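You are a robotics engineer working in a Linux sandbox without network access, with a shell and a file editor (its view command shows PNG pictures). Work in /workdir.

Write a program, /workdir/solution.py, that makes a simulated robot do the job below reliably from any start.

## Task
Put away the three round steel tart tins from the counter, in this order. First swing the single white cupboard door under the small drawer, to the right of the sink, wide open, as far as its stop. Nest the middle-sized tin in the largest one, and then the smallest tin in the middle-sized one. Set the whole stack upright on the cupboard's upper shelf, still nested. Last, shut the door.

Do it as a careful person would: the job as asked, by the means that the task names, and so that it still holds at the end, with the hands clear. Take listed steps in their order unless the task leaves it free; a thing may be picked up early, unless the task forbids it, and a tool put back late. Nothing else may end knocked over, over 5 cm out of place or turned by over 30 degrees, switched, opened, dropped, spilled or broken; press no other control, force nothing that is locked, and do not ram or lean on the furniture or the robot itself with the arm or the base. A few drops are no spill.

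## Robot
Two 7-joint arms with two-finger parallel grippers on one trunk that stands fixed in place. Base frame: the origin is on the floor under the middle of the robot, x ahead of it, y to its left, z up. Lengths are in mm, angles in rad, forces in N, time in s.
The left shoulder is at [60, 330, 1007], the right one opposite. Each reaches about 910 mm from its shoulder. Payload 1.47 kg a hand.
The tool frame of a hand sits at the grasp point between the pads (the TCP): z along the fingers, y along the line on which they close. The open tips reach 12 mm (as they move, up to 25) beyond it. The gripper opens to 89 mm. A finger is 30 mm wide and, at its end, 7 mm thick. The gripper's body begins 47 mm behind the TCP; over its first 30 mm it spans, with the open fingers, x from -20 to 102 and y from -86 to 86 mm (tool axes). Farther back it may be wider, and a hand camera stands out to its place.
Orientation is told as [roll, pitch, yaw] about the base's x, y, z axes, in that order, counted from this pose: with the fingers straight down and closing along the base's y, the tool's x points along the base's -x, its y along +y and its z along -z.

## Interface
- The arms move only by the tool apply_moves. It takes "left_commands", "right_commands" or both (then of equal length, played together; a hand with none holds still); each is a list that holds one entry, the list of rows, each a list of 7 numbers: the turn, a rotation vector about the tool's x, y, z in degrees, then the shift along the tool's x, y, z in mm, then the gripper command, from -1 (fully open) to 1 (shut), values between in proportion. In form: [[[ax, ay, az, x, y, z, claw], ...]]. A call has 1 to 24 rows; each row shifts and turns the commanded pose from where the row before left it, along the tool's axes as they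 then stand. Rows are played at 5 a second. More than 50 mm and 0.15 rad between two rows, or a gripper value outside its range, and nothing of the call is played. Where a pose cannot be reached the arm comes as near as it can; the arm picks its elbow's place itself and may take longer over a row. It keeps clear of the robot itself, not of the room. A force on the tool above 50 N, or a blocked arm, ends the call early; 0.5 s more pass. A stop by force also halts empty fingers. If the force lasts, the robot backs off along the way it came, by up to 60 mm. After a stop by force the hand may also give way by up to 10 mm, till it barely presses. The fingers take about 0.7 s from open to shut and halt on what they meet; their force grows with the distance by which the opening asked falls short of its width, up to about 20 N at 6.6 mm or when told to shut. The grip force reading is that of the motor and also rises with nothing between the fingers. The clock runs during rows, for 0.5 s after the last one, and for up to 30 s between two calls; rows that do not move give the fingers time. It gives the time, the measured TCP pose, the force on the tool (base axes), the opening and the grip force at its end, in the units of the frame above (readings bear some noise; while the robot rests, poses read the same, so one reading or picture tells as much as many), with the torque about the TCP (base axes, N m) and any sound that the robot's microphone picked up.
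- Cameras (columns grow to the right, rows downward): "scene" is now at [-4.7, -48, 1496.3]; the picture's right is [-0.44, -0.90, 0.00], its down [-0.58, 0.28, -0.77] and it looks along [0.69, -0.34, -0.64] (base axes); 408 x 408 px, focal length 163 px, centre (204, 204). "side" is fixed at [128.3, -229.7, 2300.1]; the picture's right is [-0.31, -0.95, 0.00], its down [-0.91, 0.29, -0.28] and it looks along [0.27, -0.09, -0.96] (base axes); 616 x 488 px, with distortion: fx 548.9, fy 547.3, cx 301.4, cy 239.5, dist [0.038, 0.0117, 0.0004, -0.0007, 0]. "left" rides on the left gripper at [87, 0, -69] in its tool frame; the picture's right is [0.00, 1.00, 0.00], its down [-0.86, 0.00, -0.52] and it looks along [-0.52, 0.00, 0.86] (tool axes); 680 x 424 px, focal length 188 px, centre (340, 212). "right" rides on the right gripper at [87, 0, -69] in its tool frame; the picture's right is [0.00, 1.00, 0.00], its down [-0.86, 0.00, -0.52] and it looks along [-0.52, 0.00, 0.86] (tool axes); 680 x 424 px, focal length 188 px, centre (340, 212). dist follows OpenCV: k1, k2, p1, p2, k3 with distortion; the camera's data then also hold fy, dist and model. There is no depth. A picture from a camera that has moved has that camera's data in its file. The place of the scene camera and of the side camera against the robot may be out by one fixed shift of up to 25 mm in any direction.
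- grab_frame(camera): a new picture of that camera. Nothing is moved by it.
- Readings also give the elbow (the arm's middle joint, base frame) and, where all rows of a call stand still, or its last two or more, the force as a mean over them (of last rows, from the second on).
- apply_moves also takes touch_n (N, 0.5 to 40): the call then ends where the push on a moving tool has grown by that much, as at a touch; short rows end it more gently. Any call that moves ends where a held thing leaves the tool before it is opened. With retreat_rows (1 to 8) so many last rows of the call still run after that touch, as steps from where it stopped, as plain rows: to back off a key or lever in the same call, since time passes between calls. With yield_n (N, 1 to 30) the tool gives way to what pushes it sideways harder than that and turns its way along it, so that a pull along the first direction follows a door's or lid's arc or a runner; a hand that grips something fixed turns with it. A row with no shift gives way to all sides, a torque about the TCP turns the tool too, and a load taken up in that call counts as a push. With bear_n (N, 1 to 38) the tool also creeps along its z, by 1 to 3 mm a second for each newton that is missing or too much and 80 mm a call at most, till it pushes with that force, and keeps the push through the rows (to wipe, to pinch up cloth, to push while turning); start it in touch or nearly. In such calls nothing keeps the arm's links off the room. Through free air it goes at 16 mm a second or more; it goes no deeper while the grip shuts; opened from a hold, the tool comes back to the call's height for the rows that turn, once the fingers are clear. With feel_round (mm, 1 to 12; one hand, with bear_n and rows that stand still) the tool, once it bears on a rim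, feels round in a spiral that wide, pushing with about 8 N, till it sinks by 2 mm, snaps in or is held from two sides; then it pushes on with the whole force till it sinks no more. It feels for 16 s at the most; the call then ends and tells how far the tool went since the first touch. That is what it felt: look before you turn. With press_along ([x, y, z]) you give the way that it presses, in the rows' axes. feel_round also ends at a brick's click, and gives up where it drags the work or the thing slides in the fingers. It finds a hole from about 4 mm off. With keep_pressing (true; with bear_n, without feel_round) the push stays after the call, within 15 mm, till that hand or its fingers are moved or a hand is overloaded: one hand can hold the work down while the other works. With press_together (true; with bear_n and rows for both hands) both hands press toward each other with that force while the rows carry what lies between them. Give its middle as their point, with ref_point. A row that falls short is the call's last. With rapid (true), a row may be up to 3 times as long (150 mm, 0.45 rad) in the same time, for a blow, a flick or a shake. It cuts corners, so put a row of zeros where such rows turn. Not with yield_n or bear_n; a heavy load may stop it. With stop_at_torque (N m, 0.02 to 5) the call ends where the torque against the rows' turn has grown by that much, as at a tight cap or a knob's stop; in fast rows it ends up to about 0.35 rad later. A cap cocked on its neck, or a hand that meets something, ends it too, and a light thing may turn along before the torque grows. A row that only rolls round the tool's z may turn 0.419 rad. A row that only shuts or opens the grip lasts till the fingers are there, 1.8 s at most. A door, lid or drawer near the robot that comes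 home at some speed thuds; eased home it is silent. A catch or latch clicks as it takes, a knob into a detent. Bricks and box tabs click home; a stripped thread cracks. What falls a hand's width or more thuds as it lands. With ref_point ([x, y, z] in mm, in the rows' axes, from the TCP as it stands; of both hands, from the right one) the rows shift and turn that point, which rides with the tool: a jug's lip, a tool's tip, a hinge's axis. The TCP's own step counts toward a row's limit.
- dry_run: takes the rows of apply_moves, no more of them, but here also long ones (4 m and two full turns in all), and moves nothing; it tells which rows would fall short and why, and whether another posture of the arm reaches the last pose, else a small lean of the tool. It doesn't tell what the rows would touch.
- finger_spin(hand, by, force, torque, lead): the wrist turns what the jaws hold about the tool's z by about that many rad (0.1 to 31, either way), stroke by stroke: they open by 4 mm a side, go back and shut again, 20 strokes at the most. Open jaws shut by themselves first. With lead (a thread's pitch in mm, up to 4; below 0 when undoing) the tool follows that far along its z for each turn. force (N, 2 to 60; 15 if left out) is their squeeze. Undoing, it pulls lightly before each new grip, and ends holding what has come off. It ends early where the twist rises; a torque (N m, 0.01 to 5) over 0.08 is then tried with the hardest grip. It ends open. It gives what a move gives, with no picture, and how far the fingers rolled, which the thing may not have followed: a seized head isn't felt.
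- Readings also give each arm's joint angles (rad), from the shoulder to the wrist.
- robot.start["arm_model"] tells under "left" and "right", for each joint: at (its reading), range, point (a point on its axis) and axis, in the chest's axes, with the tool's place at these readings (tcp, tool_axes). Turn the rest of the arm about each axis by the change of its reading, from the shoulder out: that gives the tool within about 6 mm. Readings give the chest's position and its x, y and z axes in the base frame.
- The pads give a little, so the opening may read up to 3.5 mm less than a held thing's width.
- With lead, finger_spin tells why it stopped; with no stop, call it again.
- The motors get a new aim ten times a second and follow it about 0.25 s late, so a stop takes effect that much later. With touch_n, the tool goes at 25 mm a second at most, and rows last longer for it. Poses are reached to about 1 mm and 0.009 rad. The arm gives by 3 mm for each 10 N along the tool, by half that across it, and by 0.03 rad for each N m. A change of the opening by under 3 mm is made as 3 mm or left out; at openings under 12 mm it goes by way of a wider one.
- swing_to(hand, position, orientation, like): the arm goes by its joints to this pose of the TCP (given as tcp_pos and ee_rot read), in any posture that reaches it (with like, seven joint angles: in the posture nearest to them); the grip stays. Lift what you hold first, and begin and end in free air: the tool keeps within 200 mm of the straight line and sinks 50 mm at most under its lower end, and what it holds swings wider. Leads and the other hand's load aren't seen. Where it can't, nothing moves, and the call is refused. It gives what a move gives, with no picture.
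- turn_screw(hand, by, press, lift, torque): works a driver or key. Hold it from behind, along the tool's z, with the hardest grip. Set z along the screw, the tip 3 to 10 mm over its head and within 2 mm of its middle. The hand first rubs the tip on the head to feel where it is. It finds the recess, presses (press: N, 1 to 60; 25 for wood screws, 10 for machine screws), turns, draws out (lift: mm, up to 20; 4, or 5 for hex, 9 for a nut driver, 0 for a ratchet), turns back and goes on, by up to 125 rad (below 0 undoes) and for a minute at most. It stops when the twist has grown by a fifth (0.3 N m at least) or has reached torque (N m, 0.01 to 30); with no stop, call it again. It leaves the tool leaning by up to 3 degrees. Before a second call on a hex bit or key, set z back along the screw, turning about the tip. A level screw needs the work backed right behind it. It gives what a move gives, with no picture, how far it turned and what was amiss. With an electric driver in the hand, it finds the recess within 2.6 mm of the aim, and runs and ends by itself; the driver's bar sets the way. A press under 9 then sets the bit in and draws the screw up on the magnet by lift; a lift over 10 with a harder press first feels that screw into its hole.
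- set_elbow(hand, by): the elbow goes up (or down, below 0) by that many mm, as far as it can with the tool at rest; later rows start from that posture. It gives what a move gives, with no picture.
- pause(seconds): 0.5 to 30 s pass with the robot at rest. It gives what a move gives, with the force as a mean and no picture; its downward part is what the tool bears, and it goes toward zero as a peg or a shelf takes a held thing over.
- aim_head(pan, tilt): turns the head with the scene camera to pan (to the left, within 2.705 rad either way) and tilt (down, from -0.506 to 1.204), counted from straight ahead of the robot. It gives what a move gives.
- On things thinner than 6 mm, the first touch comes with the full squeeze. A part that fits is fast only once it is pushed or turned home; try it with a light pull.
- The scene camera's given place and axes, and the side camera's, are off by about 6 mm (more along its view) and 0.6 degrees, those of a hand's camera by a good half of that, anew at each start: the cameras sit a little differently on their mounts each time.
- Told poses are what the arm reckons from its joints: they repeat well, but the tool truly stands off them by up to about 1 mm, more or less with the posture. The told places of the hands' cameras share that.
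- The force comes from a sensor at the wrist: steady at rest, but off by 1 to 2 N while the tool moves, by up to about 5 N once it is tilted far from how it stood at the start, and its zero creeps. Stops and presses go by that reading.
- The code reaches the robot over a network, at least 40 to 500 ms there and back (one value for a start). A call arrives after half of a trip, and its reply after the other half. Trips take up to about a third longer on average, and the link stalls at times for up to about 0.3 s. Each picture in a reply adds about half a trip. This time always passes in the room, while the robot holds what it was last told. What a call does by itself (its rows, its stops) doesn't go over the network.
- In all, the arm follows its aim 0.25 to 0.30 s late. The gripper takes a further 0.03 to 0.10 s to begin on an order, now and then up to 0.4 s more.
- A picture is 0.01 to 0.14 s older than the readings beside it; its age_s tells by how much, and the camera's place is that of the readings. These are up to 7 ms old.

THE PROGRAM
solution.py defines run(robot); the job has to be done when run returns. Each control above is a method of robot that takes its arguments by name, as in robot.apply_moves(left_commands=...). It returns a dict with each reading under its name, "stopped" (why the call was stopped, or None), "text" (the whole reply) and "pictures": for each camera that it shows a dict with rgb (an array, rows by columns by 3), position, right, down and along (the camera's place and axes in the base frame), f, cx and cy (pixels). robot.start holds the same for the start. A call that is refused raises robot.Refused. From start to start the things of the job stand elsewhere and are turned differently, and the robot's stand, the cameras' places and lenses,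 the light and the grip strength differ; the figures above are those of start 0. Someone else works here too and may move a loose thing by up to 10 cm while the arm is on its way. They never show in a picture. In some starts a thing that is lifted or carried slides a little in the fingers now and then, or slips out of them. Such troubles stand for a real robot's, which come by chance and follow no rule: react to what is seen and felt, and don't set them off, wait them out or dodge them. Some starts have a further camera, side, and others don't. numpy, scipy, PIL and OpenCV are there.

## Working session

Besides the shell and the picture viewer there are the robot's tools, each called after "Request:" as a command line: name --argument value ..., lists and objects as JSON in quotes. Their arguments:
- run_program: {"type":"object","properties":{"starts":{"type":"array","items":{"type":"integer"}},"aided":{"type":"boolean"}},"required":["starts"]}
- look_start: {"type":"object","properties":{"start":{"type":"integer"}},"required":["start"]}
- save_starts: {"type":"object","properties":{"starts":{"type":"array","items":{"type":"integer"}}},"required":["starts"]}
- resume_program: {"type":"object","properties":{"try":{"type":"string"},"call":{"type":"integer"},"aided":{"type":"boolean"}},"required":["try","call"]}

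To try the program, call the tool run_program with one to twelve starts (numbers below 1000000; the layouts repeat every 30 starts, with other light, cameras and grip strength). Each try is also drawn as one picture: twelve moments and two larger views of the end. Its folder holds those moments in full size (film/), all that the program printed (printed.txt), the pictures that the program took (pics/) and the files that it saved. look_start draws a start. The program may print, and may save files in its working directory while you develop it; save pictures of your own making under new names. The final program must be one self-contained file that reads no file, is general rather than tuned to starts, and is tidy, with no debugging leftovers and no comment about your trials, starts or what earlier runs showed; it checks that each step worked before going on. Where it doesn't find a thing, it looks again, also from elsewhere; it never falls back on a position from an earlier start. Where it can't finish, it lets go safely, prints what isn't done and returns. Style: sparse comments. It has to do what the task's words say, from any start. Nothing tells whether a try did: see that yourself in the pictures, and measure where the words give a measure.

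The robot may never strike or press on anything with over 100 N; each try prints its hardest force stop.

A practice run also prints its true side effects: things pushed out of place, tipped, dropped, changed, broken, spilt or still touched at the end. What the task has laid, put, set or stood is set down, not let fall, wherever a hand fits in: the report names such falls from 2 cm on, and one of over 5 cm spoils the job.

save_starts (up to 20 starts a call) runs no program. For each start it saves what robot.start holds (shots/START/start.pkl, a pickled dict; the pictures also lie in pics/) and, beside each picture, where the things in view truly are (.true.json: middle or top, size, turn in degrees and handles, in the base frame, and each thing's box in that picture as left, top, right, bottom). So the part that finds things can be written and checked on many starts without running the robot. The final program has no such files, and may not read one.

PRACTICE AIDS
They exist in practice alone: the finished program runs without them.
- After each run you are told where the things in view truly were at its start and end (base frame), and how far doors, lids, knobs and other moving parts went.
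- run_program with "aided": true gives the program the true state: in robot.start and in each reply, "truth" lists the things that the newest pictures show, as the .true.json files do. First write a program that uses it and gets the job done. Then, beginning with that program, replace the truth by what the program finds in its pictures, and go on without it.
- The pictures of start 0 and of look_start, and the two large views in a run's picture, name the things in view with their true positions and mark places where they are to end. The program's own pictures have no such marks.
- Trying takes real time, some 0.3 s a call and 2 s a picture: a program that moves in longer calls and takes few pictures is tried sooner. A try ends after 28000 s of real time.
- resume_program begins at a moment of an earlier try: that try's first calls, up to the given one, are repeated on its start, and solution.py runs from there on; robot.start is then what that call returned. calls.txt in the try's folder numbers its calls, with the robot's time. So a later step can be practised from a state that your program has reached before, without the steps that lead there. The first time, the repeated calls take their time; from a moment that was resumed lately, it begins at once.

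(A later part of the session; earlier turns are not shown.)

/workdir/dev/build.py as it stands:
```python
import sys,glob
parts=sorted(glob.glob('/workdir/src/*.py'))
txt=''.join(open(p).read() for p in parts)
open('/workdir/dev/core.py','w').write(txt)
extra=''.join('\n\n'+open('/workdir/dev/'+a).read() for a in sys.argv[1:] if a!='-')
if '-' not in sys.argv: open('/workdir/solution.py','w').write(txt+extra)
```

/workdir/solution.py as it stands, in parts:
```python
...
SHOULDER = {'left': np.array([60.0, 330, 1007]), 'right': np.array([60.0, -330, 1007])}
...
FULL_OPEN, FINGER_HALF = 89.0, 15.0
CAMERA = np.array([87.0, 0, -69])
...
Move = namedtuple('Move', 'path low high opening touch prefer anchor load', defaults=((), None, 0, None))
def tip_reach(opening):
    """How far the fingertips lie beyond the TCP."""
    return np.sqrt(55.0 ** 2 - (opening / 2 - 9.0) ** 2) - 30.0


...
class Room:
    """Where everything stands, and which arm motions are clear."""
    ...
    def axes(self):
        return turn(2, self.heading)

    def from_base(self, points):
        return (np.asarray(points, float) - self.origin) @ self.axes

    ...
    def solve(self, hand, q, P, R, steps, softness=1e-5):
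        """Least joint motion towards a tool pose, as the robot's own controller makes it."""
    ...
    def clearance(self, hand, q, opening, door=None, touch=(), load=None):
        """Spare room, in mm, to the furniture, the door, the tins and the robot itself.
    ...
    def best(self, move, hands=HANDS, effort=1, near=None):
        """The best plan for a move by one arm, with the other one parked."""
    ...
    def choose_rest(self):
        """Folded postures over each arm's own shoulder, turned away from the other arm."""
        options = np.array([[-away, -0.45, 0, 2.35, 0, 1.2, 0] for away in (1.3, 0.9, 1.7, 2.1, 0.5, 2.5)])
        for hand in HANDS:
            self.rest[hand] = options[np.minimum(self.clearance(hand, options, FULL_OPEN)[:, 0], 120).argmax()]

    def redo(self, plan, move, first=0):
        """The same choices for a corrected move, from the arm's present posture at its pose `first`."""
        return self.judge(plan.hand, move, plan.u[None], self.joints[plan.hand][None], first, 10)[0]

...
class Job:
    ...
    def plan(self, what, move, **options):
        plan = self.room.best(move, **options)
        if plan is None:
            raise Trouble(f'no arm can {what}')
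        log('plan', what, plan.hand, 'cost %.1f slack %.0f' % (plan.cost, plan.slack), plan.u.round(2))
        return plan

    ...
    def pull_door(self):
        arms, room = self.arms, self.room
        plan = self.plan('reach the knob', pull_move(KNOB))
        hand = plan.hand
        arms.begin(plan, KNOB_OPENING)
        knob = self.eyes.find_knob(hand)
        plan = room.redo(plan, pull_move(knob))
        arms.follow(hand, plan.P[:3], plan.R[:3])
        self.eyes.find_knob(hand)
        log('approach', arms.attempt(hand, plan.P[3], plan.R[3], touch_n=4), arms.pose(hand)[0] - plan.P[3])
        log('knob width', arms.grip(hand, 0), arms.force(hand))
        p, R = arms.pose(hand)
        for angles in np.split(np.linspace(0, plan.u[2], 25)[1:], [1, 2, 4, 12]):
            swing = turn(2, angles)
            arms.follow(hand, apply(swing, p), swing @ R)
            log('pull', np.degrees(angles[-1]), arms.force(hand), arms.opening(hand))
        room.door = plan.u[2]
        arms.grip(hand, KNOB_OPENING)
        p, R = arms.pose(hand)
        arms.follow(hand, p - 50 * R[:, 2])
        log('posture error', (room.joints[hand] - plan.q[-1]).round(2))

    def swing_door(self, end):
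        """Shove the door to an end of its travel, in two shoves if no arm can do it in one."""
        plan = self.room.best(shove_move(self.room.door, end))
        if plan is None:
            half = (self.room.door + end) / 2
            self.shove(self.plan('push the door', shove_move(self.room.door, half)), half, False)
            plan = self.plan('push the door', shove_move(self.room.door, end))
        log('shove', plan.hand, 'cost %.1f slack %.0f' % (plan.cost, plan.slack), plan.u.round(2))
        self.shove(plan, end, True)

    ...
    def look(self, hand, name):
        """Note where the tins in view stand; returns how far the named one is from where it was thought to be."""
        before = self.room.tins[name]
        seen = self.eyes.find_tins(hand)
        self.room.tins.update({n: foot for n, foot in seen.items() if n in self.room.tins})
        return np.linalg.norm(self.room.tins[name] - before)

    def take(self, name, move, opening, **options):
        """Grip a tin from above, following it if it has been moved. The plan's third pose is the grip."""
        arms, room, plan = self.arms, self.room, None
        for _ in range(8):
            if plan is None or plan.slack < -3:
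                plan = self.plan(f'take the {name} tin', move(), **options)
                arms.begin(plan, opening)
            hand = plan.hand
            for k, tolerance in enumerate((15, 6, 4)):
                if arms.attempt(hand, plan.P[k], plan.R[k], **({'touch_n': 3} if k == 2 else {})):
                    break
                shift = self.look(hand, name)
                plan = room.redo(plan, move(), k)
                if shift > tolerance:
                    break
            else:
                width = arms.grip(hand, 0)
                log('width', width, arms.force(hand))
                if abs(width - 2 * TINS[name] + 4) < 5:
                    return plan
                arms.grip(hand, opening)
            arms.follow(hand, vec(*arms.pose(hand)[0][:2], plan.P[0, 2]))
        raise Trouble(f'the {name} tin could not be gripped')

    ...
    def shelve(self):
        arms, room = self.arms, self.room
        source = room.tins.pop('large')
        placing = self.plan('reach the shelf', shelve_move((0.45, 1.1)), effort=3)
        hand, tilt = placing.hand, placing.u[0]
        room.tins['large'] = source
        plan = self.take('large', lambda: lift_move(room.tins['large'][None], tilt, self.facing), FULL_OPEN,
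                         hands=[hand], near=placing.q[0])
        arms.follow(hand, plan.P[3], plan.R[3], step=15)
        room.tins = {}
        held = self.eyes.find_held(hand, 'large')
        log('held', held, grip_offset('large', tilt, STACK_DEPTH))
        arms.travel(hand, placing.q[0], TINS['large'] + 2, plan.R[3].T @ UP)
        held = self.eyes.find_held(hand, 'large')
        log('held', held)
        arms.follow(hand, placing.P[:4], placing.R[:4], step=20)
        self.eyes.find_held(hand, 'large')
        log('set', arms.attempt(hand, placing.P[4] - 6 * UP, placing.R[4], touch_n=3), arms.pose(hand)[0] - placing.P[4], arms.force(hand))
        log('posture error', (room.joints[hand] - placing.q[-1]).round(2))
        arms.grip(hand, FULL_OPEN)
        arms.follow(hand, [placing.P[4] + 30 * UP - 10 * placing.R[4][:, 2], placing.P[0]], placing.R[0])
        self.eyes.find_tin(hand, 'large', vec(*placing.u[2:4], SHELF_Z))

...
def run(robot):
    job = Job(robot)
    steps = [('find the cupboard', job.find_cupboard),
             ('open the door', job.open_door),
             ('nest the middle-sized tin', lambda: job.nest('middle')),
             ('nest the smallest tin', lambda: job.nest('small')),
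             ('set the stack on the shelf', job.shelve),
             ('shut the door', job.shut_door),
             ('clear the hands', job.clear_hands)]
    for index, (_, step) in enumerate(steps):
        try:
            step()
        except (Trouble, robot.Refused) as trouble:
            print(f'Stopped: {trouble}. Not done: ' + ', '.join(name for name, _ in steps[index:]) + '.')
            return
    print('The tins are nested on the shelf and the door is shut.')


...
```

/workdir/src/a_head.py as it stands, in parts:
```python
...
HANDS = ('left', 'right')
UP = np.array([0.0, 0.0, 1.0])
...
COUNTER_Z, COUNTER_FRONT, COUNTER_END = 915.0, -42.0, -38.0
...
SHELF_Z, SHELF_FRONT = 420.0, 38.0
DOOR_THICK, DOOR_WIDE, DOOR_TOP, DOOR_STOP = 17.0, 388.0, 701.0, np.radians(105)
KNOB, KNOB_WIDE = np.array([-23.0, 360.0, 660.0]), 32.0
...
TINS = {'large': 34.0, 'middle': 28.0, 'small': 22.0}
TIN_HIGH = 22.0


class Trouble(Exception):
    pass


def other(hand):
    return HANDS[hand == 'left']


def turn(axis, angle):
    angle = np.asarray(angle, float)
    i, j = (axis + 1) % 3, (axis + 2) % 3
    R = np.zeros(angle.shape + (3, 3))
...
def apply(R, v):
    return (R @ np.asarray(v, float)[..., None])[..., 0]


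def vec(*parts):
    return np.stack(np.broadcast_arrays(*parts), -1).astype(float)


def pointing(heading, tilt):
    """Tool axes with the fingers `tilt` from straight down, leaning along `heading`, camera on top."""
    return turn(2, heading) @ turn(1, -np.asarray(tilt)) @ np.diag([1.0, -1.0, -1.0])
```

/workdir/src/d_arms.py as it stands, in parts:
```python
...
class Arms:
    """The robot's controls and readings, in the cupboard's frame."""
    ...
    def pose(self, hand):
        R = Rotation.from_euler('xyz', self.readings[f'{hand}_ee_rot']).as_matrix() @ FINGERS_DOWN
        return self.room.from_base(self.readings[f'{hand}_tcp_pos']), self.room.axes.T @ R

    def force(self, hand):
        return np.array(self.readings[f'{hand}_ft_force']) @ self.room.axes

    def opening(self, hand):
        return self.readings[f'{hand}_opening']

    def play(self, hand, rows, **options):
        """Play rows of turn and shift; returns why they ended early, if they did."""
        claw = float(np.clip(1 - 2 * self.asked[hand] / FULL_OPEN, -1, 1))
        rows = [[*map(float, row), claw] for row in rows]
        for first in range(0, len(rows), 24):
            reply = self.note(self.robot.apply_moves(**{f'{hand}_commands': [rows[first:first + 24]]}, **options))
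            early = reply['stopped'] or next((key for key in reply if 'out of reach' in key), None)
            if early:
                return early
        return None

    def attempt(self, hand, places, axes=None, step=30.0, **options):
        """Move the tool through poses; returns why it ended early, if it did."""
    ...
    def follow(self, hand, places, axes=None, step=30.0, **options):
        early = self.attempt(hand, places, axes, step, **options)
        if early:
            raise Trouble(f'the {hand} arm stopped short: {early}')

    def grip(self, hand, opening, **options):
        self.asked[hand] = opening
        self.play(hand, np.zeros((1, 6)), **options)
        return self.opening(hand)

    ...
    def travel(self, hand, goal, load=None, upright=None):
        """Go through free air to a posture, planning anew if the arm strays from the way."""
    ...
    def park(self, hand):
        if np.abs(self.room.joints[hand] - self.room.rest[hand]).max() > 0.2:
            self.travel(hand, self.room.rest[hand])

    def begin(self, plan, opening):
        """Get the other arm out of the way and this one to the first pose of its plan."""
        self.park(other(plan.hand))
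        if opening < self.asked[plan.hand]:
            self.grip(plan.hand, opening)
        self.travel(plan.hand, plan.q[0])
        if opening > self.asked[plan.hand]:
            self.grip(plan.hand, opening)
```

```bash
cd /workdir; for r in $(ls -d runs/* | tail -2); do grep -E '^(middle|small|T|tins|width)' $r/printed.txt | cut -c1-170; done
```

```text
width 55.8 [-0.3, -0.1, 0.3]
middle 0.0 [0.4, 1.7, 0.2, 2.0] None F -0.3 rel [0.0, 0.0, 15.0] tilts 2 0 dragged [14.0, 1.0] 55.8
middle 2.5 [1.8, 0.6, 0.4, -1.5] None F -0.1 rel [0.0, 0.0, 16.0] tilts 2 0 dragged [16.0, 1.0] 55.8
middle 0.0 [-2.1, 0.9, -0.4, -1.1] None F 0.1 rel [0.0, -1.0, 13.0] tilts 1 0 dragged [11.0, 0.0] 55.8
middle 2.5 [-1.5, -1.0, 0.2, -1.3] None F 0.1 rel [-1.0, -1.0, 15.0] tilts 1 0 dragged [11.0, 0.0] 55.8
middle 0.0 [-1.0, 1.9, 0.8, 1.4] None F -0.3 rel [0.0, 0.0, 16.0] tilts 4 0 dragged [13.0, 2.0] 55.8
middle 2.5 [-0.5, 2.8, -1.4, 0.2] None F -0.4 rel [0.0, 0.0, 14.0] tilts 3 0 dragged [12.0, 3.0] 55.8
middle 0.0 [-2.4, 2.6, 1.2, 2.1] None F -0.3 rel [0.0, -1.0, 15.0] tilts 6 0 dragged [10.0, 3.0] 55.8
middle 2.5 [-1.2, -2.0, -0.6, -1.3] None F -0.3 rel [0.0, 0.0, 16.0] tilts 3 0 dragged [13.0, -2.0] 55.8
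middle 0.0 [0.1, 2.1, -0.9, -1.1] None F -0.4 rel [0.0, 1.0, 14.0] tilts 5 0 dragged [15.0, 3.0] 55.8
middle 2.5 [-0.6, 0.3, 0.9, -0.4] None F -0.1 rel [-1.0, 0.0, 16.0] tilts 9 0 dragged [13.0, 0.0] 55.8
tins {'middle': [137.0, 27.0, 919.0], 'large': [138.0, 27.0, 915.0], 'small': [170.0, 362.0, 915.0]}
width 43.3 [0.2, 0.2, -0.2]
small 0.0 [-0.6, 1.8, 1.0, 1.8] None F -0.3 rel [1.0, -1.0, 15.0] tilts 2 0 dragged [12.0, 3.0] 43.3
small 2.5 [0.6, 0.9, 0.2, -1.6] None F -0.3 rel [0.0, -1.0, 15.0] tilts 2 0 dragged [13.0, 1.0] 43.3
small 0.0 [1.7, -0.1, 0.6, -1.4] None F -0.4 rel [0.0, 0.0, 17.0] tilts 3 0 dragged [15.0, -1.0] 43.3
small 2.5 [-2.1, 1.4, -0.7, -0.3] None F -0.4 rel [0.0, -1.0, 14.0] tilts 6 0 dragged [10.0, 4.0] 43.3
small 0.0 [-0.4, -3.0, 0.3, 0.0] None F -0.5 rel [-1.0, 0.0, 15.0] tilts 7 0 dragged [13.0, -2.0] 43.3
small 2.5 [1.4, 2.3, 0.5, -1.7] None F 5.8 rel [7.0, 2.0, 22.0] tilts 4 0 dragged [8.0, -0.0] 42.9
small 0.0 [1.0, 1.1, 0.9, -0.2] None F 6.9 rel [11.0, -2.0, 22.0] tilts 7 1 dragged [3.0, -0.0] 41.0
small 2.5 [0.9, -0.1, -1.4, -0.5] None F 1.6 rel [0.0, 0.0, 14.0] tilts 7 0 dragged [14.0, 1.0] 41.0
small 0.0 [-2.4, 0.3, 1.5, 0.4] None F 7.1 rel [8.0, -2.0, 22.0] tilts 8 1 dragged [3.0, -0.0] 41.0
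small 2.5 [-2.2, 1.1, 1.4, 0.5] None F 6.4 rel [10.0, -2.0, 22.0] tilts 7 1 dragged [1.0, 0.0] 40.6
tins {'middle': [141.0, 26.0, 919.0], 'large': [141.0, 26.0, 915.0], 'small': [141.0, 25.0, 935.0]}
width 55.2 [0.1, 0.2, 2.3]
T the right arm stopped short: stopped in row 5 (right hand): the held thing left the tool; the commanded pose is now the measured one
width 51.6 [0.7, -0.2, 2.5]
middle 0.0 [-0.1, 1.6, -0.1, 0.9] None F -0.7 rel [0.0, 0.0, 15.0] tilts 1 0 dragged [13.0, 1.0] 51.6
middle 2.5 [-1.5, -1.8, 0.8, 1.0] None F -0.2 rel [-1.0, 0.0, 15.0] tilts 0 0 dragged [12.0, -1.0] 51.6
middle 0.0 [1.0, -2.4, 1.2, -0.8] None F -0.2 rel [1.0, 0.0, 18.0] tilts 1 0 dragged [14.0, -4.0] 51.6
middle 2.5 [0.1, -0.5, -0.6, 1.2] None F 0.5 rel [0.0, 0.0, 13.0] tilts 1 0 dragged [12.0, 0.0] 51.6
middle 0.0 [2.0, 2.9, -1.2, -0.6] None F 0.3 rel [1.0, 0.0, 15.0] tilts 1 0 dragged [15.0, 3.0] 51.6
middle 2.5 [1.9, -2.0, -0.6, 1.5] None F -0.1 rel [0.0, 0.0, 13.0] tilts 1 0 dragged [13.0, -0.0] 51.6
middle 0.0 [-1.4, -0.5, 0.8, -1.2] None F 0.3 rel [1.0, -1.0, 17.0] tilts 1 0 dragged [11.0, -1.0] 51.6
middle 2.5 [-1.5, 1.8, 0.6, 1.9] None F -0.3 rel [-1.0, 0.0, 16.0] tilts 4 0 dragged [12.0, 2.0] 51.6
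middle 0.0 [-0.5, -2.1, 1.4, -0.3] None F -0.1 rel [1.0, -1.0, 17.0] tilts 2 0 dragged [11.0, -2.0] 51.6
middle 2.5 [-1.2, -2.0, 0.9, 1.2] None F -0.3 rel [0.0, -1.0, 15.0] tilts 3 0 dragged [11.0, -2.0] 51.6
tins {'middle': [169.0, 230.0, 919.0], 'large': [169.0, 230.0, 915.0], 'small': [36.0, 164.0, 915.0]}
width 42.4 [0.0, 0.3, 0.1]
T the right arm stopped short: stopped in row 14 (right hand): the held thing left the tool; the commanded pose is now the measured one
width 43.6 [0.2, 0.7, 6.0]
small 0.0 [2.0, -2.7, -0.4, -0.5] None F 0.1 rel [1.0, 0.0, 14.0] tilts 5 0 dragged [17.0, -4.0] 43.6
small 2.5 [-0.4, 0.2, 0.5, -1.3] None F 5.7 rel [3.0, -7.0, 22.0] tilts 8 1 dragged [5.0, 1.0] 43.6
small 0.0 [1.5, 0.1, 0.4, 1.9] None F 8.8 rel [3.0, -8.0, 22.0] tilts 19 1 dragged [6.0, 2.0] 43.6
small 2.5 [-0.6, 2.2, 0.4, 1.6] None F 6.6 rel [0.0, -2.0, 19.0] tilts 22 0 dragged [10.0, 3.0] 43.2
small 0.0 [2.1, 2.5, 0.5, 2.2] None F 7.2 rel [2.0, -5.0, 22.0] tilts 29 1 dragged [8.0, 3.0] 43.2
small 2.5 [2.2, -0.4, -1.2, 2.2] None F 3.1 rel [0.0, 1.0, 14.0] tilts 28 1 dragged [15.0, -1.0] 40.8
small 0.0 [0.4, 1.3, 0.9, 0.3] None F 7.0 rel [1.0, -5.0, 21.0] tilts 27 1 dragged [8.0, 1.0] 40.8
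small 2.5 [-1.2, 1.8, 0.1, -2.0] None F 0.2 rel [-1.0, 2.0, 15.0] tilts 24 0 dragged [14.0, 3.0] 40.8
small 0.0 [0.9, -0.2, 0.4, -1.9] None F 0.1 rel [0.0, 2.0, 14.0] tilts 26 0 dragged [17.0, -2.0] 40.8
small 2.5 [-2.0, -0.3, -0.5, -1.2] None F -0.1 rel [-1.0, 2.0, 16.0] tilts 27 0 dragged [14.0, 0.0] 40.8
tins {'middle': [169.0, 230.0, 919.0], 'large': [169.0, 229.0, 915.0], 'small': [169.0, 231.0, 923.0]}
```

```bash
cd /workdir
cat > src/c_moves.py <<'E'
# ---------------------------------------------------------------- the moves of the job
# A move maps rows of free values to tool paths: places, axes and the door's angle along the way.

KNOB_OPENING, PULL_STEPS, SHOVE_STEPS = 62.0, 8, 12
HOVER, CARRY_HIGH, SIGHT_BACK = 60.0, 42.0, 75.0
NEST_DEPTH, STACK_DEPTH = 13.0, 18.5
GRIP, LIFTED, SIGHT = 2, 3, 9


def between(keys, counts):
    """Points along straight legs through `keys`; each leg has its count of steps."""
    keys = np.broadcast_arrays(*keys)
    legs = [a + (b - a) * (k + 1) / n for a, b, n in zip(keys, keys[1:], counts) for k in range(n)]
    return np.stack([keys[0]] + legs, 1)


def forward(heading):
    return vec(np.cos(heading), np.sin(heading), 0)


def view_move(place, target, opening=FULL_OPEN):
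    """Put the hand's camera near `place`, with `target` well in its picture."""
    def path(u):
        camera = place + u[:, :3] * np.linalg.norm(target - np.array(place))
        sight = target - camera
        elevation = np.arctan2(np.hypot(sight[:, 0], sight[:, 1]), -sight[:, 2])
        R = pointing(np.arctan2(sight[:, 1], sight[:, 0]), elevation + u[:, 3])
        return (camera - apply(R, CAMERA))[:, None], R[:, None], None
    return Move(path, [-0.15, -0.15, -0.05, 0.3], [0.15, 0.15, 0.05, 0.7], opening)


def pull_move(knob, start):
    """Come up to the knob, take it, draw the door part way open and back off."""
    def path(u):
        tilt, roll, angle = u.T
        R = turn(0, roll) @ pointing(0, tilt)
        corner = tip_reach(KNOB_WIDE) * R[:, 0, 2] + FINGER_HALF * np.abs(R[:, 0, 0])
        along = (corner + KNOB[0] + 4) / R[:, 0, 2]
        back = between([along + 75, along, along, along + 50], (3, PULL_STEPS, 2))
        door = between([start, start, angle, angle], (3, PULL_STEPS, 2))
        swing = turn(2, door)
        return apply(swing, knob - back[..., None] * R[:, None, :, 2]), swing @ R[:, None], door
    return Move(path, [0.75, -2.2, AJAR + 0.05], [1.75, 2.2, 1.0], KNOB_OPENING, ('door', 'knob'),
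                lambda u: 0.1 * u[:, 1] ** 2 + 0.5 * (1.0 - u[:, 2]))


def shove_point(R, radius, height, side, gap):
    """The TCP, in the door's frame, with the shut fingertips `gap` off its inner (1) or outer (-1) face."""
    tip = tip_reach(0) * R[..., 2]
    bulge = FINGER_HALF * np.abs(R[..., 0, 0]) + 7 * np.abs(R[..., 0, 1])
    return vec(DOOR_THICK * (side > 0) + side * (bulge + gap), radius, height) - tip


def shove_move(start, end):
    """Push the door from one angle to another with the shut fingertips."""
    side = 1 if end > start else -1
    counts = (2, 1, SHOVE_STEPS, 1, 2)

    def path(u):
        radius, height = u[:, 0, None], u[:, 1, None]
        first, last = u[:, 2:5], u[:, 2:5] + u[:, 5:8]
        lean, slant, roll = np.moveaxis(between([first] * 3 + [last] * 3, counts), -1, 0)
        R = turn(0, slant) @ pointing(np.pi * (side > 0), lean) @ turn(2, roll)
        door = between([[start]] * 3 + [[end]] * 3, counts)
        gap = between([[30.0], [30.0], [0.0], [0.0], [25.0], [25.0]], counts)
        back = between([[70.0], [0.0], [0.0], [0.0], [0.0], [60.0]], counts)
        P = shove_point(R, radius, height, side, gap) - back[..., None] * R[..., 2]
        return apply(turn(2, door), P), turn(2, door) @ R, door
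    return Move(path, [200, 580, 0.15, -1.3, -3.3, -1.2, -1.5, -2.2], [360, 678, 1.5, 1.3, 3.3, 1.2, 1.5, 2.2], 0.0,
                ('door',), lambda u: (360 - u[:, 0]) / 150 + 0.1 * (u[:, 5:] ** 2).sum(1)
                + 100 * np.maximum(0.15 - u[:, 2] - u[:, 5], 0))


def grip_offset(name, tilt):
    """The middle of a gripped tin's foot in the tool's axes."""
    depth = STACK_DEPTH if name == 'large' else NEST_DEPTH
    ahead = np.maximum(FINGER_HALF * (1 - tilt / 0.8), -2)
    corner = np.array([-FINGER_HALF, 0, tip_reach(2 * TINS[name] - 2)])
    return corner + apply(np.swapaxes(pointing(0, tilt), -1, -2), vec(ahead, 0, depth - TIN_HIGH))


def holding(feet, heading, tilt, offset):
    R = pointing(heading, tilt)
    return feet - apply(R, offset[:, None]), R, None


def grip_opening(name):
    return min(FULL_OPEN, 2 * TINS[name] + 22)


def dip_lean(name):
    """How far a tin is tipped forward to dip the far edge of its foot into the next larger one."""
    return 8.4 / TINS[name]


def transfer_move(name, source, target, facing, nesting):
    """Take a tin from above, bring it low over the counter to within sight of `target`, and on to it."""
    counts = (2, 1, 6, 2, 2, 2)

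    def path(u):
        tilt, first, last = u[:, 0], facing + u[:, 1], facing + u[:, 1] + u[:, 2]
        lift, ahead = CARRY_HIGH * UP, forward(last) * nesting
        feet = between([source + HOVER * UP, source, vec(*source[:2], max(source[2] + 20, COUNTER_Z + CARRY_HIGH)),
                        target - SIGHT_BACK * ahead + lift, target + nesting * 25 * UP,
                        target + 14 * ahead + nesting * 15 * UP, target + 14 * ahead + HOVER * UP], counts)
        tilts = between([tilt] * 4 + [tilt - nesting * dip_lean(name)] + [tilt] * 2, counts)
        return holding(feet, between([first] * 3 + [last] * 4, counts), tilts, grip_offset(name, tilt))
    return Move(path, [0.25, -1.9, -1.0], [1.05, 1.9, 1.0], grip_opening(name), ('counter', name, 'large'),
                lambda u: 4 * (u[:, 0] - 0.5) ** 2 + 0.2 * u[:, 2] ** 2, load=TINS[name])


def lift_move(source, tilt, facing):
    """Take the stack from above and lift it just clear of the counter."""
    def path(u):
        feet = between([source[None] + HOVER * UP, source, source + 35 * UP], (2, 1))
        return holding(feet, facing + u, tilt, grip_offset('large', np.full(len(u), tilt)))
    return Move(path, [-1.9], [1.9], FULL_OPEN, ('counter', *TINS), anchor=1)


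def shelve_move():
    """Bring the stack down on to the shelf; the way back is the same."""
    def path(u):
        tilt, heading, deep, across, out, side, high = u.T
        spot = vec(deep, across, SHELF_Z)
        clear = spot + 14 * UP - 35 * pointing(heading, tilt)[:, :, 2]
        feet = between([clear + vec(-out, side, high), clear, spot + 14 * UP, spot], (2, 1, 1))
        return holding(feet, heading[:, None], tilt[:, None], grip_offset('large', tilt))
    whole = SHELF_FRONT + TINS['large'] + 6
    return Move(path, [0.45, -0.9, SHELF_FRONT + 25, 75, 30, -50, 0], [1.1, 0.9, 130, 320, 80, 50, 55],
                FULL_OPEN, ('shelf',),
                lambda u: np.maximum(whole - u[:, 2], 0) / 3 + np.maximum(115 - u[:, 2], 0) / 40 + 2 * (u[:, 0] - 0.7) ** 2,
                -1, TINS['large'] + 2)


E
cat > src/f_job.py <<'E'
# ---------------------------------------------------------------- the job

LOOKOUTS = [((30, 200, 1210), (140, 200, COUNTER_Z)), ((0, 60, 1170), (150, 120, COUNTER_Z)),
            ((0, 380, 1170), (150, 330, COUNTER_Z)), ((120, 200, 1250), (260, 200, COUNTER_Z))]


class Job:
    def __init__(self, robot):
        self.room = Room()
        self.arms = Arms(robot, self.room)
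        self.eyes = Eyes(robot, self.room)
        self.hand = None
        self.nested = []
        self.put_back = None

    @property
    def facing(self):
        return -self.room.heading

    def plan(self, what, move, **options):
        plan = self.room.best(move, **options)
        if plan is None:
            raise OutOfReach(f'no arm can {what}')
        log('plan', what, plan.hand, 'cost %.1f slack %.0f' % (plan.cost, plan.slack), plan.u)
        return plan

    def begin(self, plan, opening):
        """Get the other arm out of the way and this one to the first pose of its plan."""
        arms, hand = self.arms, plan.hand
        self.hand = other(hand)
        arms.park(other(hand))
        self.hand = hand
        if opening < arms.asked[hand]:
            arms.grip(hand, opening)
        arms.travel(hand, plan.q[0])
        if opening > arms.asked[hand]:
            arms.grip(hand, opening)

    def view(self, place, target):
        self.begin(self.plan('look there', view_move(place, target)), FULL_OPEN)
        return self.picture('view')

    def picture(self, tag):
        return self.eyes.grab(self.hand, tag)

    def persist(self, step, tries, recover=None):
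        """Do a step, and after a mishap get the hand clear and do it again."""
        for left in reversed(range(tries)):
            try:
                return step()
            except Mishap as mishap:
                if not left:
                    raise
                print(f'Trying again: {mishap}.')
                self.let_go()
                if recover:
                    recover()

    def let_go(self):
        """Set down whatever is held, where it came from, and draw the hand back."""
        arms, hand = self.arms, self.hand
        put_back, self.put_back = self.put_back, None
        if put_back and arms.holding(hand):
            put_back()
        elif hand:
            if arms.asked[hand] == 0 and (put_back or arms.holding(hand)):
                arms.grip(hand, max(arms.opening(hand) + 20, KNOB_OPENING))
            arms.withdraw(hand)

    def find_cupboard(self):
        self.eyes.find_cupboard(self.arms)
        self.room.choose_rest()
        for place, target in LOOKOUTS:
            if self.eyes.refine_cupboard(self.view(place, target)):
                return self.survey()
        raise Trouble("the counter's edges were not found")

    def clear_hands(self):
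        for self.hand in HANDS:
            self.arms.park(self.hand)

    # ------------------------------------------------------------ the door

    def open_door(self):
        if self.room.door < AJAR:
            self.pull_door()
        self.swing_door(DOOR_STOP)

    def shut_door(self):
        self.swing_door(0.0)

    def pull_door(self):
        arms, room = self.arms, self.room
        plan = self.plan('reach the knob', pull_move(KNOB, room.door))
        hand = plan.hand
        self.begin(plan, KNOB_OPENING)
        plan = room.redo(plan, pull_move(self.eyes.find_knob(self.picture('knob')), room.door))
        arms.follow(hand, plan.P[:3], plan.R[:3])
        self.picture('knob')
        if arms.attempt(hand, plan.P[3], plan.R[3], step=3, touch_n=3):
            arms.follow(hand, arms.pose(hand)[0] - 3 * plan.R[3, :, 2])
        width = arms.grip(hand, 0, yield_n=6)
        log('knob', width, arms.force(hand), arms.pose(hand)[0] - plan.P[3])
        if abs(width - KNOB_WIDE) > 7:
            raise Mishap('the knob was missed')
        p, R = arms.pose(hand)
        angles = np.linspace(0, 1, 25)[1:] ** 1.4 * (plan.u[2] - room.door)
        for part in np.split(angles, [3, 8]):
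            early = arms.attempt(hand, apply(turn(2, part), p), turn(2, part) @ R)
            log('pull', early, arms.force(hand), arms.opening(hand))
            if early:
                break
        room.door += bearing(arms.pose(hand)[0]) - bearing(p)
        if early or not arms.holding(hand):
            raise Mishap(f'the door did not follow: {early}')
        arms.grip(hand, KNOB_OPENING)
        arms.withdraw(hand, 50)

    def swing_door(self, end):
        """Shove the door to an end of its travel, in two shoves if no arm can do it in one."""
        room = self.room
        start = np.clip(room.door, 0.15, DOOR_STOP) if end == 0 else min(room.door, DOOR_STOP - 0.15)
        try:
            plan = self.plan('push the door', shove_move(start, end))
        except OutOfReach:
            half = (start + end) / 2
            self.shove(self.plan('push the door', shove_move(start, half)), start, half)
            start, plan = half, self.plan('push the door', shove_move(half, end))
        self.shove(plan, start, end)

    def shove(self, plan, start, end):
        arms, room, hand = self.arms, self.room, plan.hand
        side, home = np.sign(end - start), end in (0, DOOR_STOP)
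        last = 3 + SHOVE_STEPS
        P, R = plan.P[last], plan.R[last]
        self.begin(plan, 0.0)
        arms.follow(hand, plan.P[1:3], plan.R[1:3], touch_n=10)
        arms.follow(hand, plan.P[3], plan.R[3], step=6)
        short = turn(2, -side * 0.07 * home)
        try:
            arms.follow(hand, [*plan.P[4:last], short @ P], [*plan.R[4:last], short @ R], step=16)
            log('shoved', arms.force(hand), 'posture error', room.joints[hand] - plan.q[last])
            if home:
                self.press_home(hand, P, R, side)
        finally:
            room.door = np.clip(end + bearing(arms.pose(hand)[0]) - bearing(P), 0, DOOR_STOP)
        room.door = end
        arms.follow(hand, plan.P[last + 1:], plan.R[last + 1:])
        self.picture('door')

    def press_home(self, hand, P, R, side):
        """Ease the door on until it stands firm about where its travel ends, at the pose P, R."""
        arms, before = self.arms, None
        for push in (6, 10, 16, 24):
            reached = side * (bearing(arms.pose(hand)[0]) - bearing(P))
            swing = turn(2, side * np.arange(reached + 0.008, max(reached, 0.05) + 0.02, 0.008))
            felt = arms.attempt(hand, apply(swing, P), swing @ R, touch_n=push)
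            reached = side * (bearing(arms.pose(hand)[0]) - bearing(P))
            log('home', bool(felt), np.degrees(reached), arms.force(hand))
            if not felt:
                break
            if before is not None and reached - before < 0.004 and reached > -0.035:
                return
            before = reached
        raise Mishap("the door's stop was not felt where it should be")

    # ------------------------------------------------------------ the tins

    def survey(self):
        """Find all three tins, and which of them are nested."""
        room, found = self.room, {}
        for place, target in LOOKOUTS:
            found.update(self.eyes.find_tins(self.view(place, target)))
            room.tins, self.nested = dict(found), []
            if 'large' in found and len(found) < len(TINS):
                self.check_stack(self.view(found['large'] + [-35, 0, 175], found['large']))
            if len(room.tins) + len(self.nested) == len(TINS):
                log('survey', room.tins, self.nested)
                return
        raise Trouble('not all three tins were found')

    def look(self, name):
        """Note where the tins in view stand; returns how far the named one is from where it was thought to be."""
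        room, before = self.room, self.room.tins[name]
        seen = self.eyes.find_tins(self.picture('look'), room.tins)
        if name not in seen:
            raise Mishap(f'the {name} tin is not in sight')
        room.tins.update({n: foot for n, foot in seen.items() if n in room.tins})
        return np.linalg.norm(room.tins[name] - before)

    def check_stack(self, picture):
        """Note which tins sit right down in the large one; one that is stuck on top counts as loose."""
        room = self.room
        feet = self.eyes.find_stack(picture, room.tins['large'])
        if 'large' not in feet:
            raise Mishap('the stack is not in sight')
        self.nested = []
        for outer, inner in zip(TINS, list(TINS)[1:]):
            if inner not in feet or not seated(feet[inner], feet[outer]):
                break
            self.nested.append(inner)
        room.tins = {n: foot for n, foot in {**room.tins, **feet}.items() if n not in self.nested}
        log('stack', feet, self.nested)

    def take(self, name, move, **options):
        """Grip a tin from above, following it if it has been moved; returns the plan and where the tin sits in the hand."""
        arms, room, plan = self.arms, self.room, None
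        for _ in range(6):
            if plan is None or plan.slack < -3:
                plan = self.plan(f'take the {name} tin', move(), **options)
                self.begin(plan, grip_opening(name))
            hand = plan.hand
            for k, tolerance in enumerate((15, 6, 4)):
                if arms.attempt(hand, plan.P[k], plan.R[k], **({'touch_n': 3} if k == GRIP else {})):
                    break
                shift = self.look(name)
                plan = room.redo(plan, move(), k)
                if shift > tolerance:
                    log('shifted', k, shift)
                    break
            else:
                width = arms.grip(hand, 0)
                log('width', width, arms.force(hand))
                held = self.eyes.find_held(self.picture('gripped'), name, room.tins[name], UP)
                if 1.7 * TINS[name] < width < 2 * TINS[name] + 3 and held is not None:
                    p, R = arms.pose(hand)
                    self.put_back = lambda: self.set_down(name, [p + CARRY_HIGH * UP, p], R)
                    return plan, (held[0] - p) @ R, UP @ R
                arms.grip(hand, grip_opening(name))
            arms.follow(hand, vec(*arms.pose(hand)[0][:2], plan.P[0, 2]))
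        raise Mishap(f'the {name} tin could not be gripped')

    def in_hand(self, picture, name, offset, upright):
        """Where the held tin sits in the fingers now: its foot and its axis, in the tool's axes."""
        p, R = self.arms.pose(self.hand)
        held = self.arms.holding(self.hand) and self.eyes.find_held(picture, name, p + R @ offset, R @ upright)
        if not held:
            raise Mishap(f'the {name} tin is no longer seen in the fingers')
        log('in hand', (held[0] - p) @ R - offset, np.degrees(np.cross(held[1] @ R, upright)))
        return (held[0] - p) @ R, held[1] @ R

    def set_down(self, name, way, R):
        """Carry the held tin along `way`, lower it until it is felt to stand, let go and rise."""
        arms, hand = self.arms, self.hand
        p = arms.pose(hand)[0]
        arms.follow(hand, vec(*p[:2], max(p[2], way[0][2])))
        arms.follow(hand, [*way[:-1], way[-1] + 16 * UP], R, step=20)
        arms.attempt(hand, vec(*way[-1][:2], way[-1][2] - 30), R, step=2, touch_n=2)
        self.put_back = None
        arms.grip(hand, grip_opening(name))
        arms.follow(hand, arms.pose(hand)[0] + HOVER * UP)

    def move_aside(self, name):
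        """Stand a tin on a free patch near the counter's front, where it is easy to reach."""
        room = self.room
        spots = np.array([(x, y, COUNTER_Z) for x in (30, 70, 110) for y in range(40, 400, 40)], float)
        room_left = cdist(spots[:, :2], np.array(list(room.tins.values()))[:, :2]).min(1)
        distance = cdist(spots, room.from_base(list(SHOULDER.values()))).sum(1)
        spot = spots[np.argmin(distance + 20 * np.maximum(130 - room_left, 0))]
        plan, _, _ = self.take(name, lambda: transfer_move(name, room.tins[name], spot, self.facing, False))
        self.arms.follow(plan.hand, plan.P[LIFTED:SIGHT + 1], plan.R[LIFTED:SIGHT + 1], step=20)
        self.set_down(name, plan.P[[SIGHT, SIGHT + 2]], plan.R[SIGHT])
        room.tins[name] = spot
        self.look(name)

    def nest(self, name):
        arms, room = self.arms, self.room
        if room.tins[name][2] > COUNTER_Z + 3:
            self.move_aside(name)
        move = lambda: transfer_move(name, room.tins[name], room.tins['large'], self.facing, True)
        try:
            plan, offset, upright = self.take(name, move)
        except OutOfReach:
            self.move_aside(max((name, 'large'), key=lambda n: np.linalg.norm(room.tins[n][:2] - room.from_base([0, 0, 0])[:2])))
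            raise Mishap('the tins stood too far apart')
        hand, heading, tilt = plan.hand, self.facing + plan.u[1] + plan.u[2], plan.u[0]
        outer = (['large'] + self.nested)[-1]
        arms.follow(hand, plan.P[LIFTED:SIGHT + 1], plan.R[LIFTED:SIGHT + 1], step=20)
        for _ in range(4):
            picture = self.picture('sight')
            before = room.tins['large']
            target = self.eyes.find_stack(picture, before).get(outer)
            if target is None:
                raise Mishap(f'the {outer} tin is not in sight')
            room.tins['large'] = vec(*target[:2], COUNTER_Z)
            if np.linalg.norm(room.tins['large'] - before) < 8:
                break
            plan = room.redo(plan, move(), SIGHT)
            if plan.slack < -3:
                raise Mishap('the large tin was moved out of reach')
            arms.follow(hand, plan.P[SIGHT], plan.R[SIGHT], step=20)
        now, axis = self.in_hand(picture, name, offset, upright)
        if np.linalg.norm(now - offset) > 5 or axis @ upright < np.cos(0.1):
            raise Mishap(f'the {name} tin slid in the fingers')
        self.enter(name, target + TIN_HIGH * UP, heading, tilt, now, axis)
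        self.put_back = None
        arms.grip(hand, 2 * TINS[name] + 12)
        arms.follow(hand, arms.pose(hand)[0] + 45 * UP - 25 * forward(heading))
        del room.tins[name]
        self.check_stack(self.picture('stack'))
        if name not in self.nested:
            raise Mishap(f'the {name} tin did not go in')

    def enter(self, name, rim, heading, tilt, offset, axis):
        """The fit is close, so dip the foot's far edge into the rim and level the tin while that edge draws the outer tin along."""
        arms, hand = self.arms, self.hand
        tilt -= np.arcsin(pointing(0, tilt)[0] @ axis) * -1
        ahead, lean = forward(heading), dip_lean(name)
        edge = offset + TINS[name] * ahead @ pointing(heading, tilt)
        keys = np.array([(-8, 10, 1), (-8, -4, 1), (3, -4.5, 1), (7, -6, 0.67), (12, -6.5, 0.27), (13, -7, 0)])
        keys = between(list(keys[:, None]), (4, 4, 5, 6, 3))[0]
        R = pointing(heading, tilt - lean * keys[:, 2])
        P = rim + (TINS[name] + keys[:, :1]) * ahead + keys[:, 1:2] * UP - R @ edge
        arms.follow(hand, P[0], R[0], step=15)
        self.picture('entry')
        free = arms.force(hand)[2]
        arms.follow(hand, P[1:], R[1:])
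        log('entered', arms.force(hand)[2] - free, arms.opening(hand))
        if arms.force(hand)[2] - free > 4:
            raise Mishap(f'the {name} tin caught on the rim')

    def shelve(self):
        arms, room = self.arms, self.room
        placing = self.plan('reach the shelf', shelve_move(), effort=3)
        hand, tilt = placing.hand, placing.u[0]
        try:
            plan, offset, upright = self.take('large', lambda: lift_move(room.tins['large'], tilt, self.facing),
                                              hands=[hand], near=placing.q[0])
        except OutOfReach:
            self.move_aside('large')
            raise Mishap('the stack stood too far off')
        arms.follow(hand, plan.P[LIFTED], plan.R[LIFTED], step=12)
        offset, upright = self.in_hand(self.picture('lifted'), 'large', offset, upright)
        room.tins, put_down = {}, self.put_back
        carry = lambda q: arms.travel(hand, q, TINS['large'] + 2, upright)
        self.put_back = lambda: (carry(plan.q[LIFTED]), put_down())
        carry(placing.q[0])
        now, axis = self.in_hand(self.picture('arrived'), 'large', offset, upright)
        spot, R = vec(*placing.u[2:4], SHELF_Z), placing.R[-1]
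        way = placing.P + spot - R @ now - placing.P[-1]
        arms.follow(hand, way[1:-1], R, step=15)
        felt = arms.attempt(hand, way[-1] - 8 * UP, R, step=2, touch_n=2)
        log('set', bool(felt), arms.pose(hand)[0] - way[-1], arms.force(hand), 'posture error', room.joints[hand] - placing.q[-1])
        if not felt or arms.pose(hand)[0][2] > way[-1, 2] + 12:
            raise Mishap('the shelf was not felt where it should be')
        self.put_back = None
        arms.grip(hand, FULL_OPEN)
        arms.follow(hand, way[-2::-1], R, step=15)
        feet = self.eyes.find_stack(self.picture('shelf'), spot)
        log('shelf', feet)
        if not (len(feet) == 3 and seated(feet['middle'], feet['large']) and seated(feet['small'], feet['middle'])):
            raise Trouble('the nested stack is not seen on the shelf')

    def stow(self):
        for name in ('middle', 'small'):
            if name not in self.nested:
                self.nest(name)
        self.shelve()

    def undone(self, index):
        steps = ['open the door', *(f'nest the {name} tin' for name in ('middle', 'small') if name not in self.nested),
                 'set the stack on the shelf', 'shut the door', 'clear the hands']
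        return steps[(0, 0, 1, -2, -1)[index]:]


def seated(inner, outer):
    return np.linalg.norm(inner[:2] - outer[:2]) < 4 and inner[2] - outer[2] < TIN_FLOOR + 4


def run(robot):
    job = Job(robot)
    steps = [(job.find_cupboard, 2, None), (job.open_door, 4, None), (job.stow, 12, job.survey),
             (job.shut_door, 4, None), (job.clear_hands, 2, None)]
    for index, step in enumerate(steps):
        try:
            job.persist(*step)
        except (Trouble, robot.Refused) as trouble:
            print(f'Stopped: {trouble}. Not done: {", ".join(job.undone(index))}.')
            try:
                job.let_go()
            except (Trouble, robot.Refused) as trouble:
                print(f'The hand could not be drawn clear: {trouble}.')
            return
    print('The tins stand nested on the upper shelf and the door is shut.')
E
python3 - <<'E'
p='/workdir/src/a_head.py'; s=open(p).read()
s=s.replace("TIN_HIGH = 22.0\n","TIN_HIGH, TIN_FLOOR = 22.0, 4.0\nAJAR = 0.65\n")
s=s.replace('''class Trouble(Exception):
    pass
''','''class Trouble(Exception):
    """The job can't go on."""


class Mishap(Trouble):
    """Something went amiss that another try may mend."""


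class OutOfReach(Trouble):
    """No arm has a clear way to do a move."""
''')
s=s.replace("def pointing(","def bearing(point):\n    return np.arctan2(point[1], point[0])\n\n\ndef pointing(")
open(p,'w').write(s)
p='/workdir/src/d_arms.py'; s=open(p).read()
s=s[:s.index('    def begin(')]+'''    def withdraw(self, hand, distance=40.0):
        """Draw the hand back along its fingers, or up, whichever leaves it the most room."""
        p, R = self.pose(hand)
        ways = distance * np.array([-R[:, 2], UP, (UP - R[:, 2]) / 2, [-1, 0, 0], [0, 0, 0]])
        q = self.room.solve(hand, np.tile(self.room.joints[hand], (len(ways), 1)), p + ways, R, 5)
        spare = self.room.clearance(hand, q, self.opening(hand)).min(1)
        self.attempt(hand, p + ways[0 if spare[0] >= min(spare[-1], 5) else spare.argmax()], step=15)


'''
s=s.replace("raise Trouble(","raise Mishap(")
s=s.replace("    def play(self","    def holding(self, hand):\n        return self.asked[hand] == 0 and self.opening(hand) > 15\n\n    def play(self")
open(p,'w').write(s)
E
cat > dev/aided.py <<'E'
import pickle
def fmt(x):
    if isinstance(x, np.ndarray): return x.round(2 if np.abs(x).max() < 4 else 1).tolist()
    if isinstance(x, dict): return {k: fmt(v) for k, v in x.items()}
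    if isinstance(x, (float, np.floating)): return round(float(x), 2)
    return x
def log(*a): print(*[fmt(x) for x in a], flush=True)
class Eyes:
    def __init__(self, robot, room):
        self.robot, self.room = robot, room
        self.log = []
    def grab(self, camera, tag):
        rep = self.robot.grab_frame(camera=camera)
        self.T = rep['truth']
        self.log.append(dict(tag=tag, name=None, camera=camera, pic=rep['pictures'][camera], truth=self.T, origin=self.room.origin, heading=self.room.heading, door=self.room.door,
            readings={k: v for k, v in self.arms.readings.items() if k not in ('pictures', 'truth', 'text')}))
        pickle.dump(self.log, open('log.pkl', 'wb'))
        if tag == 'door': log('door', [t['now'] for t in self.T if t['name'] == 'pan cabinet door'])
        return self.T
    def tins(self, T=None):
        out = {}
        for t in T or self.T:
            if 'tart' in t['name']:
                n = min(TINS, key=lambda n: abs(2 * TINS[n] - t['size'][0]))
                out[n] = self.room.from_base(t['centre']) - 11 * UP
        return out
    def find_cupboard(self, arms):
        self.arms = arms
        d = [t for t in self.robot.start['truth'] if t['name'] == 'pan cabinet door'][0]
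        p = np.array(d['pivot']); h = np.array(d['handles'][0])
        th = np.arctan2(h[1] - p[1], h[0] - p[0]) - np.arctan2(360, -23) - np.radians(d['now'])
        self.room.origin, self.room.heading = np.array([p[0], p[1], 0.0]), np.round(th / np.radians(45)) * np.radians(45)
    def refine_cupboard(self, T): return True
    def find_tins(self, T, known=None):
        return {n: f for n, f in self.tins(T).items() if abs(f[2] - COUNTER_Z) < 2 or (known and n in known)}
    def find_stack(self, T, near):
        t = self.tins(T)
        return {n: f for n, f in t.items() if 'large' in t and np.linalg.norm(f - t['large']) < 40}
    def find_knob(self, T): return KNOB
    def find_held(self, T, name, foot, axis):
        log('true tilt', [t['tilt'] for t in T if 'tart' in t['name'] and abs(t['size'][0] - 2 * TINS[name]) < 3])
        return self.tins(T)[name], axis
E
./py dev/build.py aided.py && ./py -c "
import solution"
```

```text
(no output)
```

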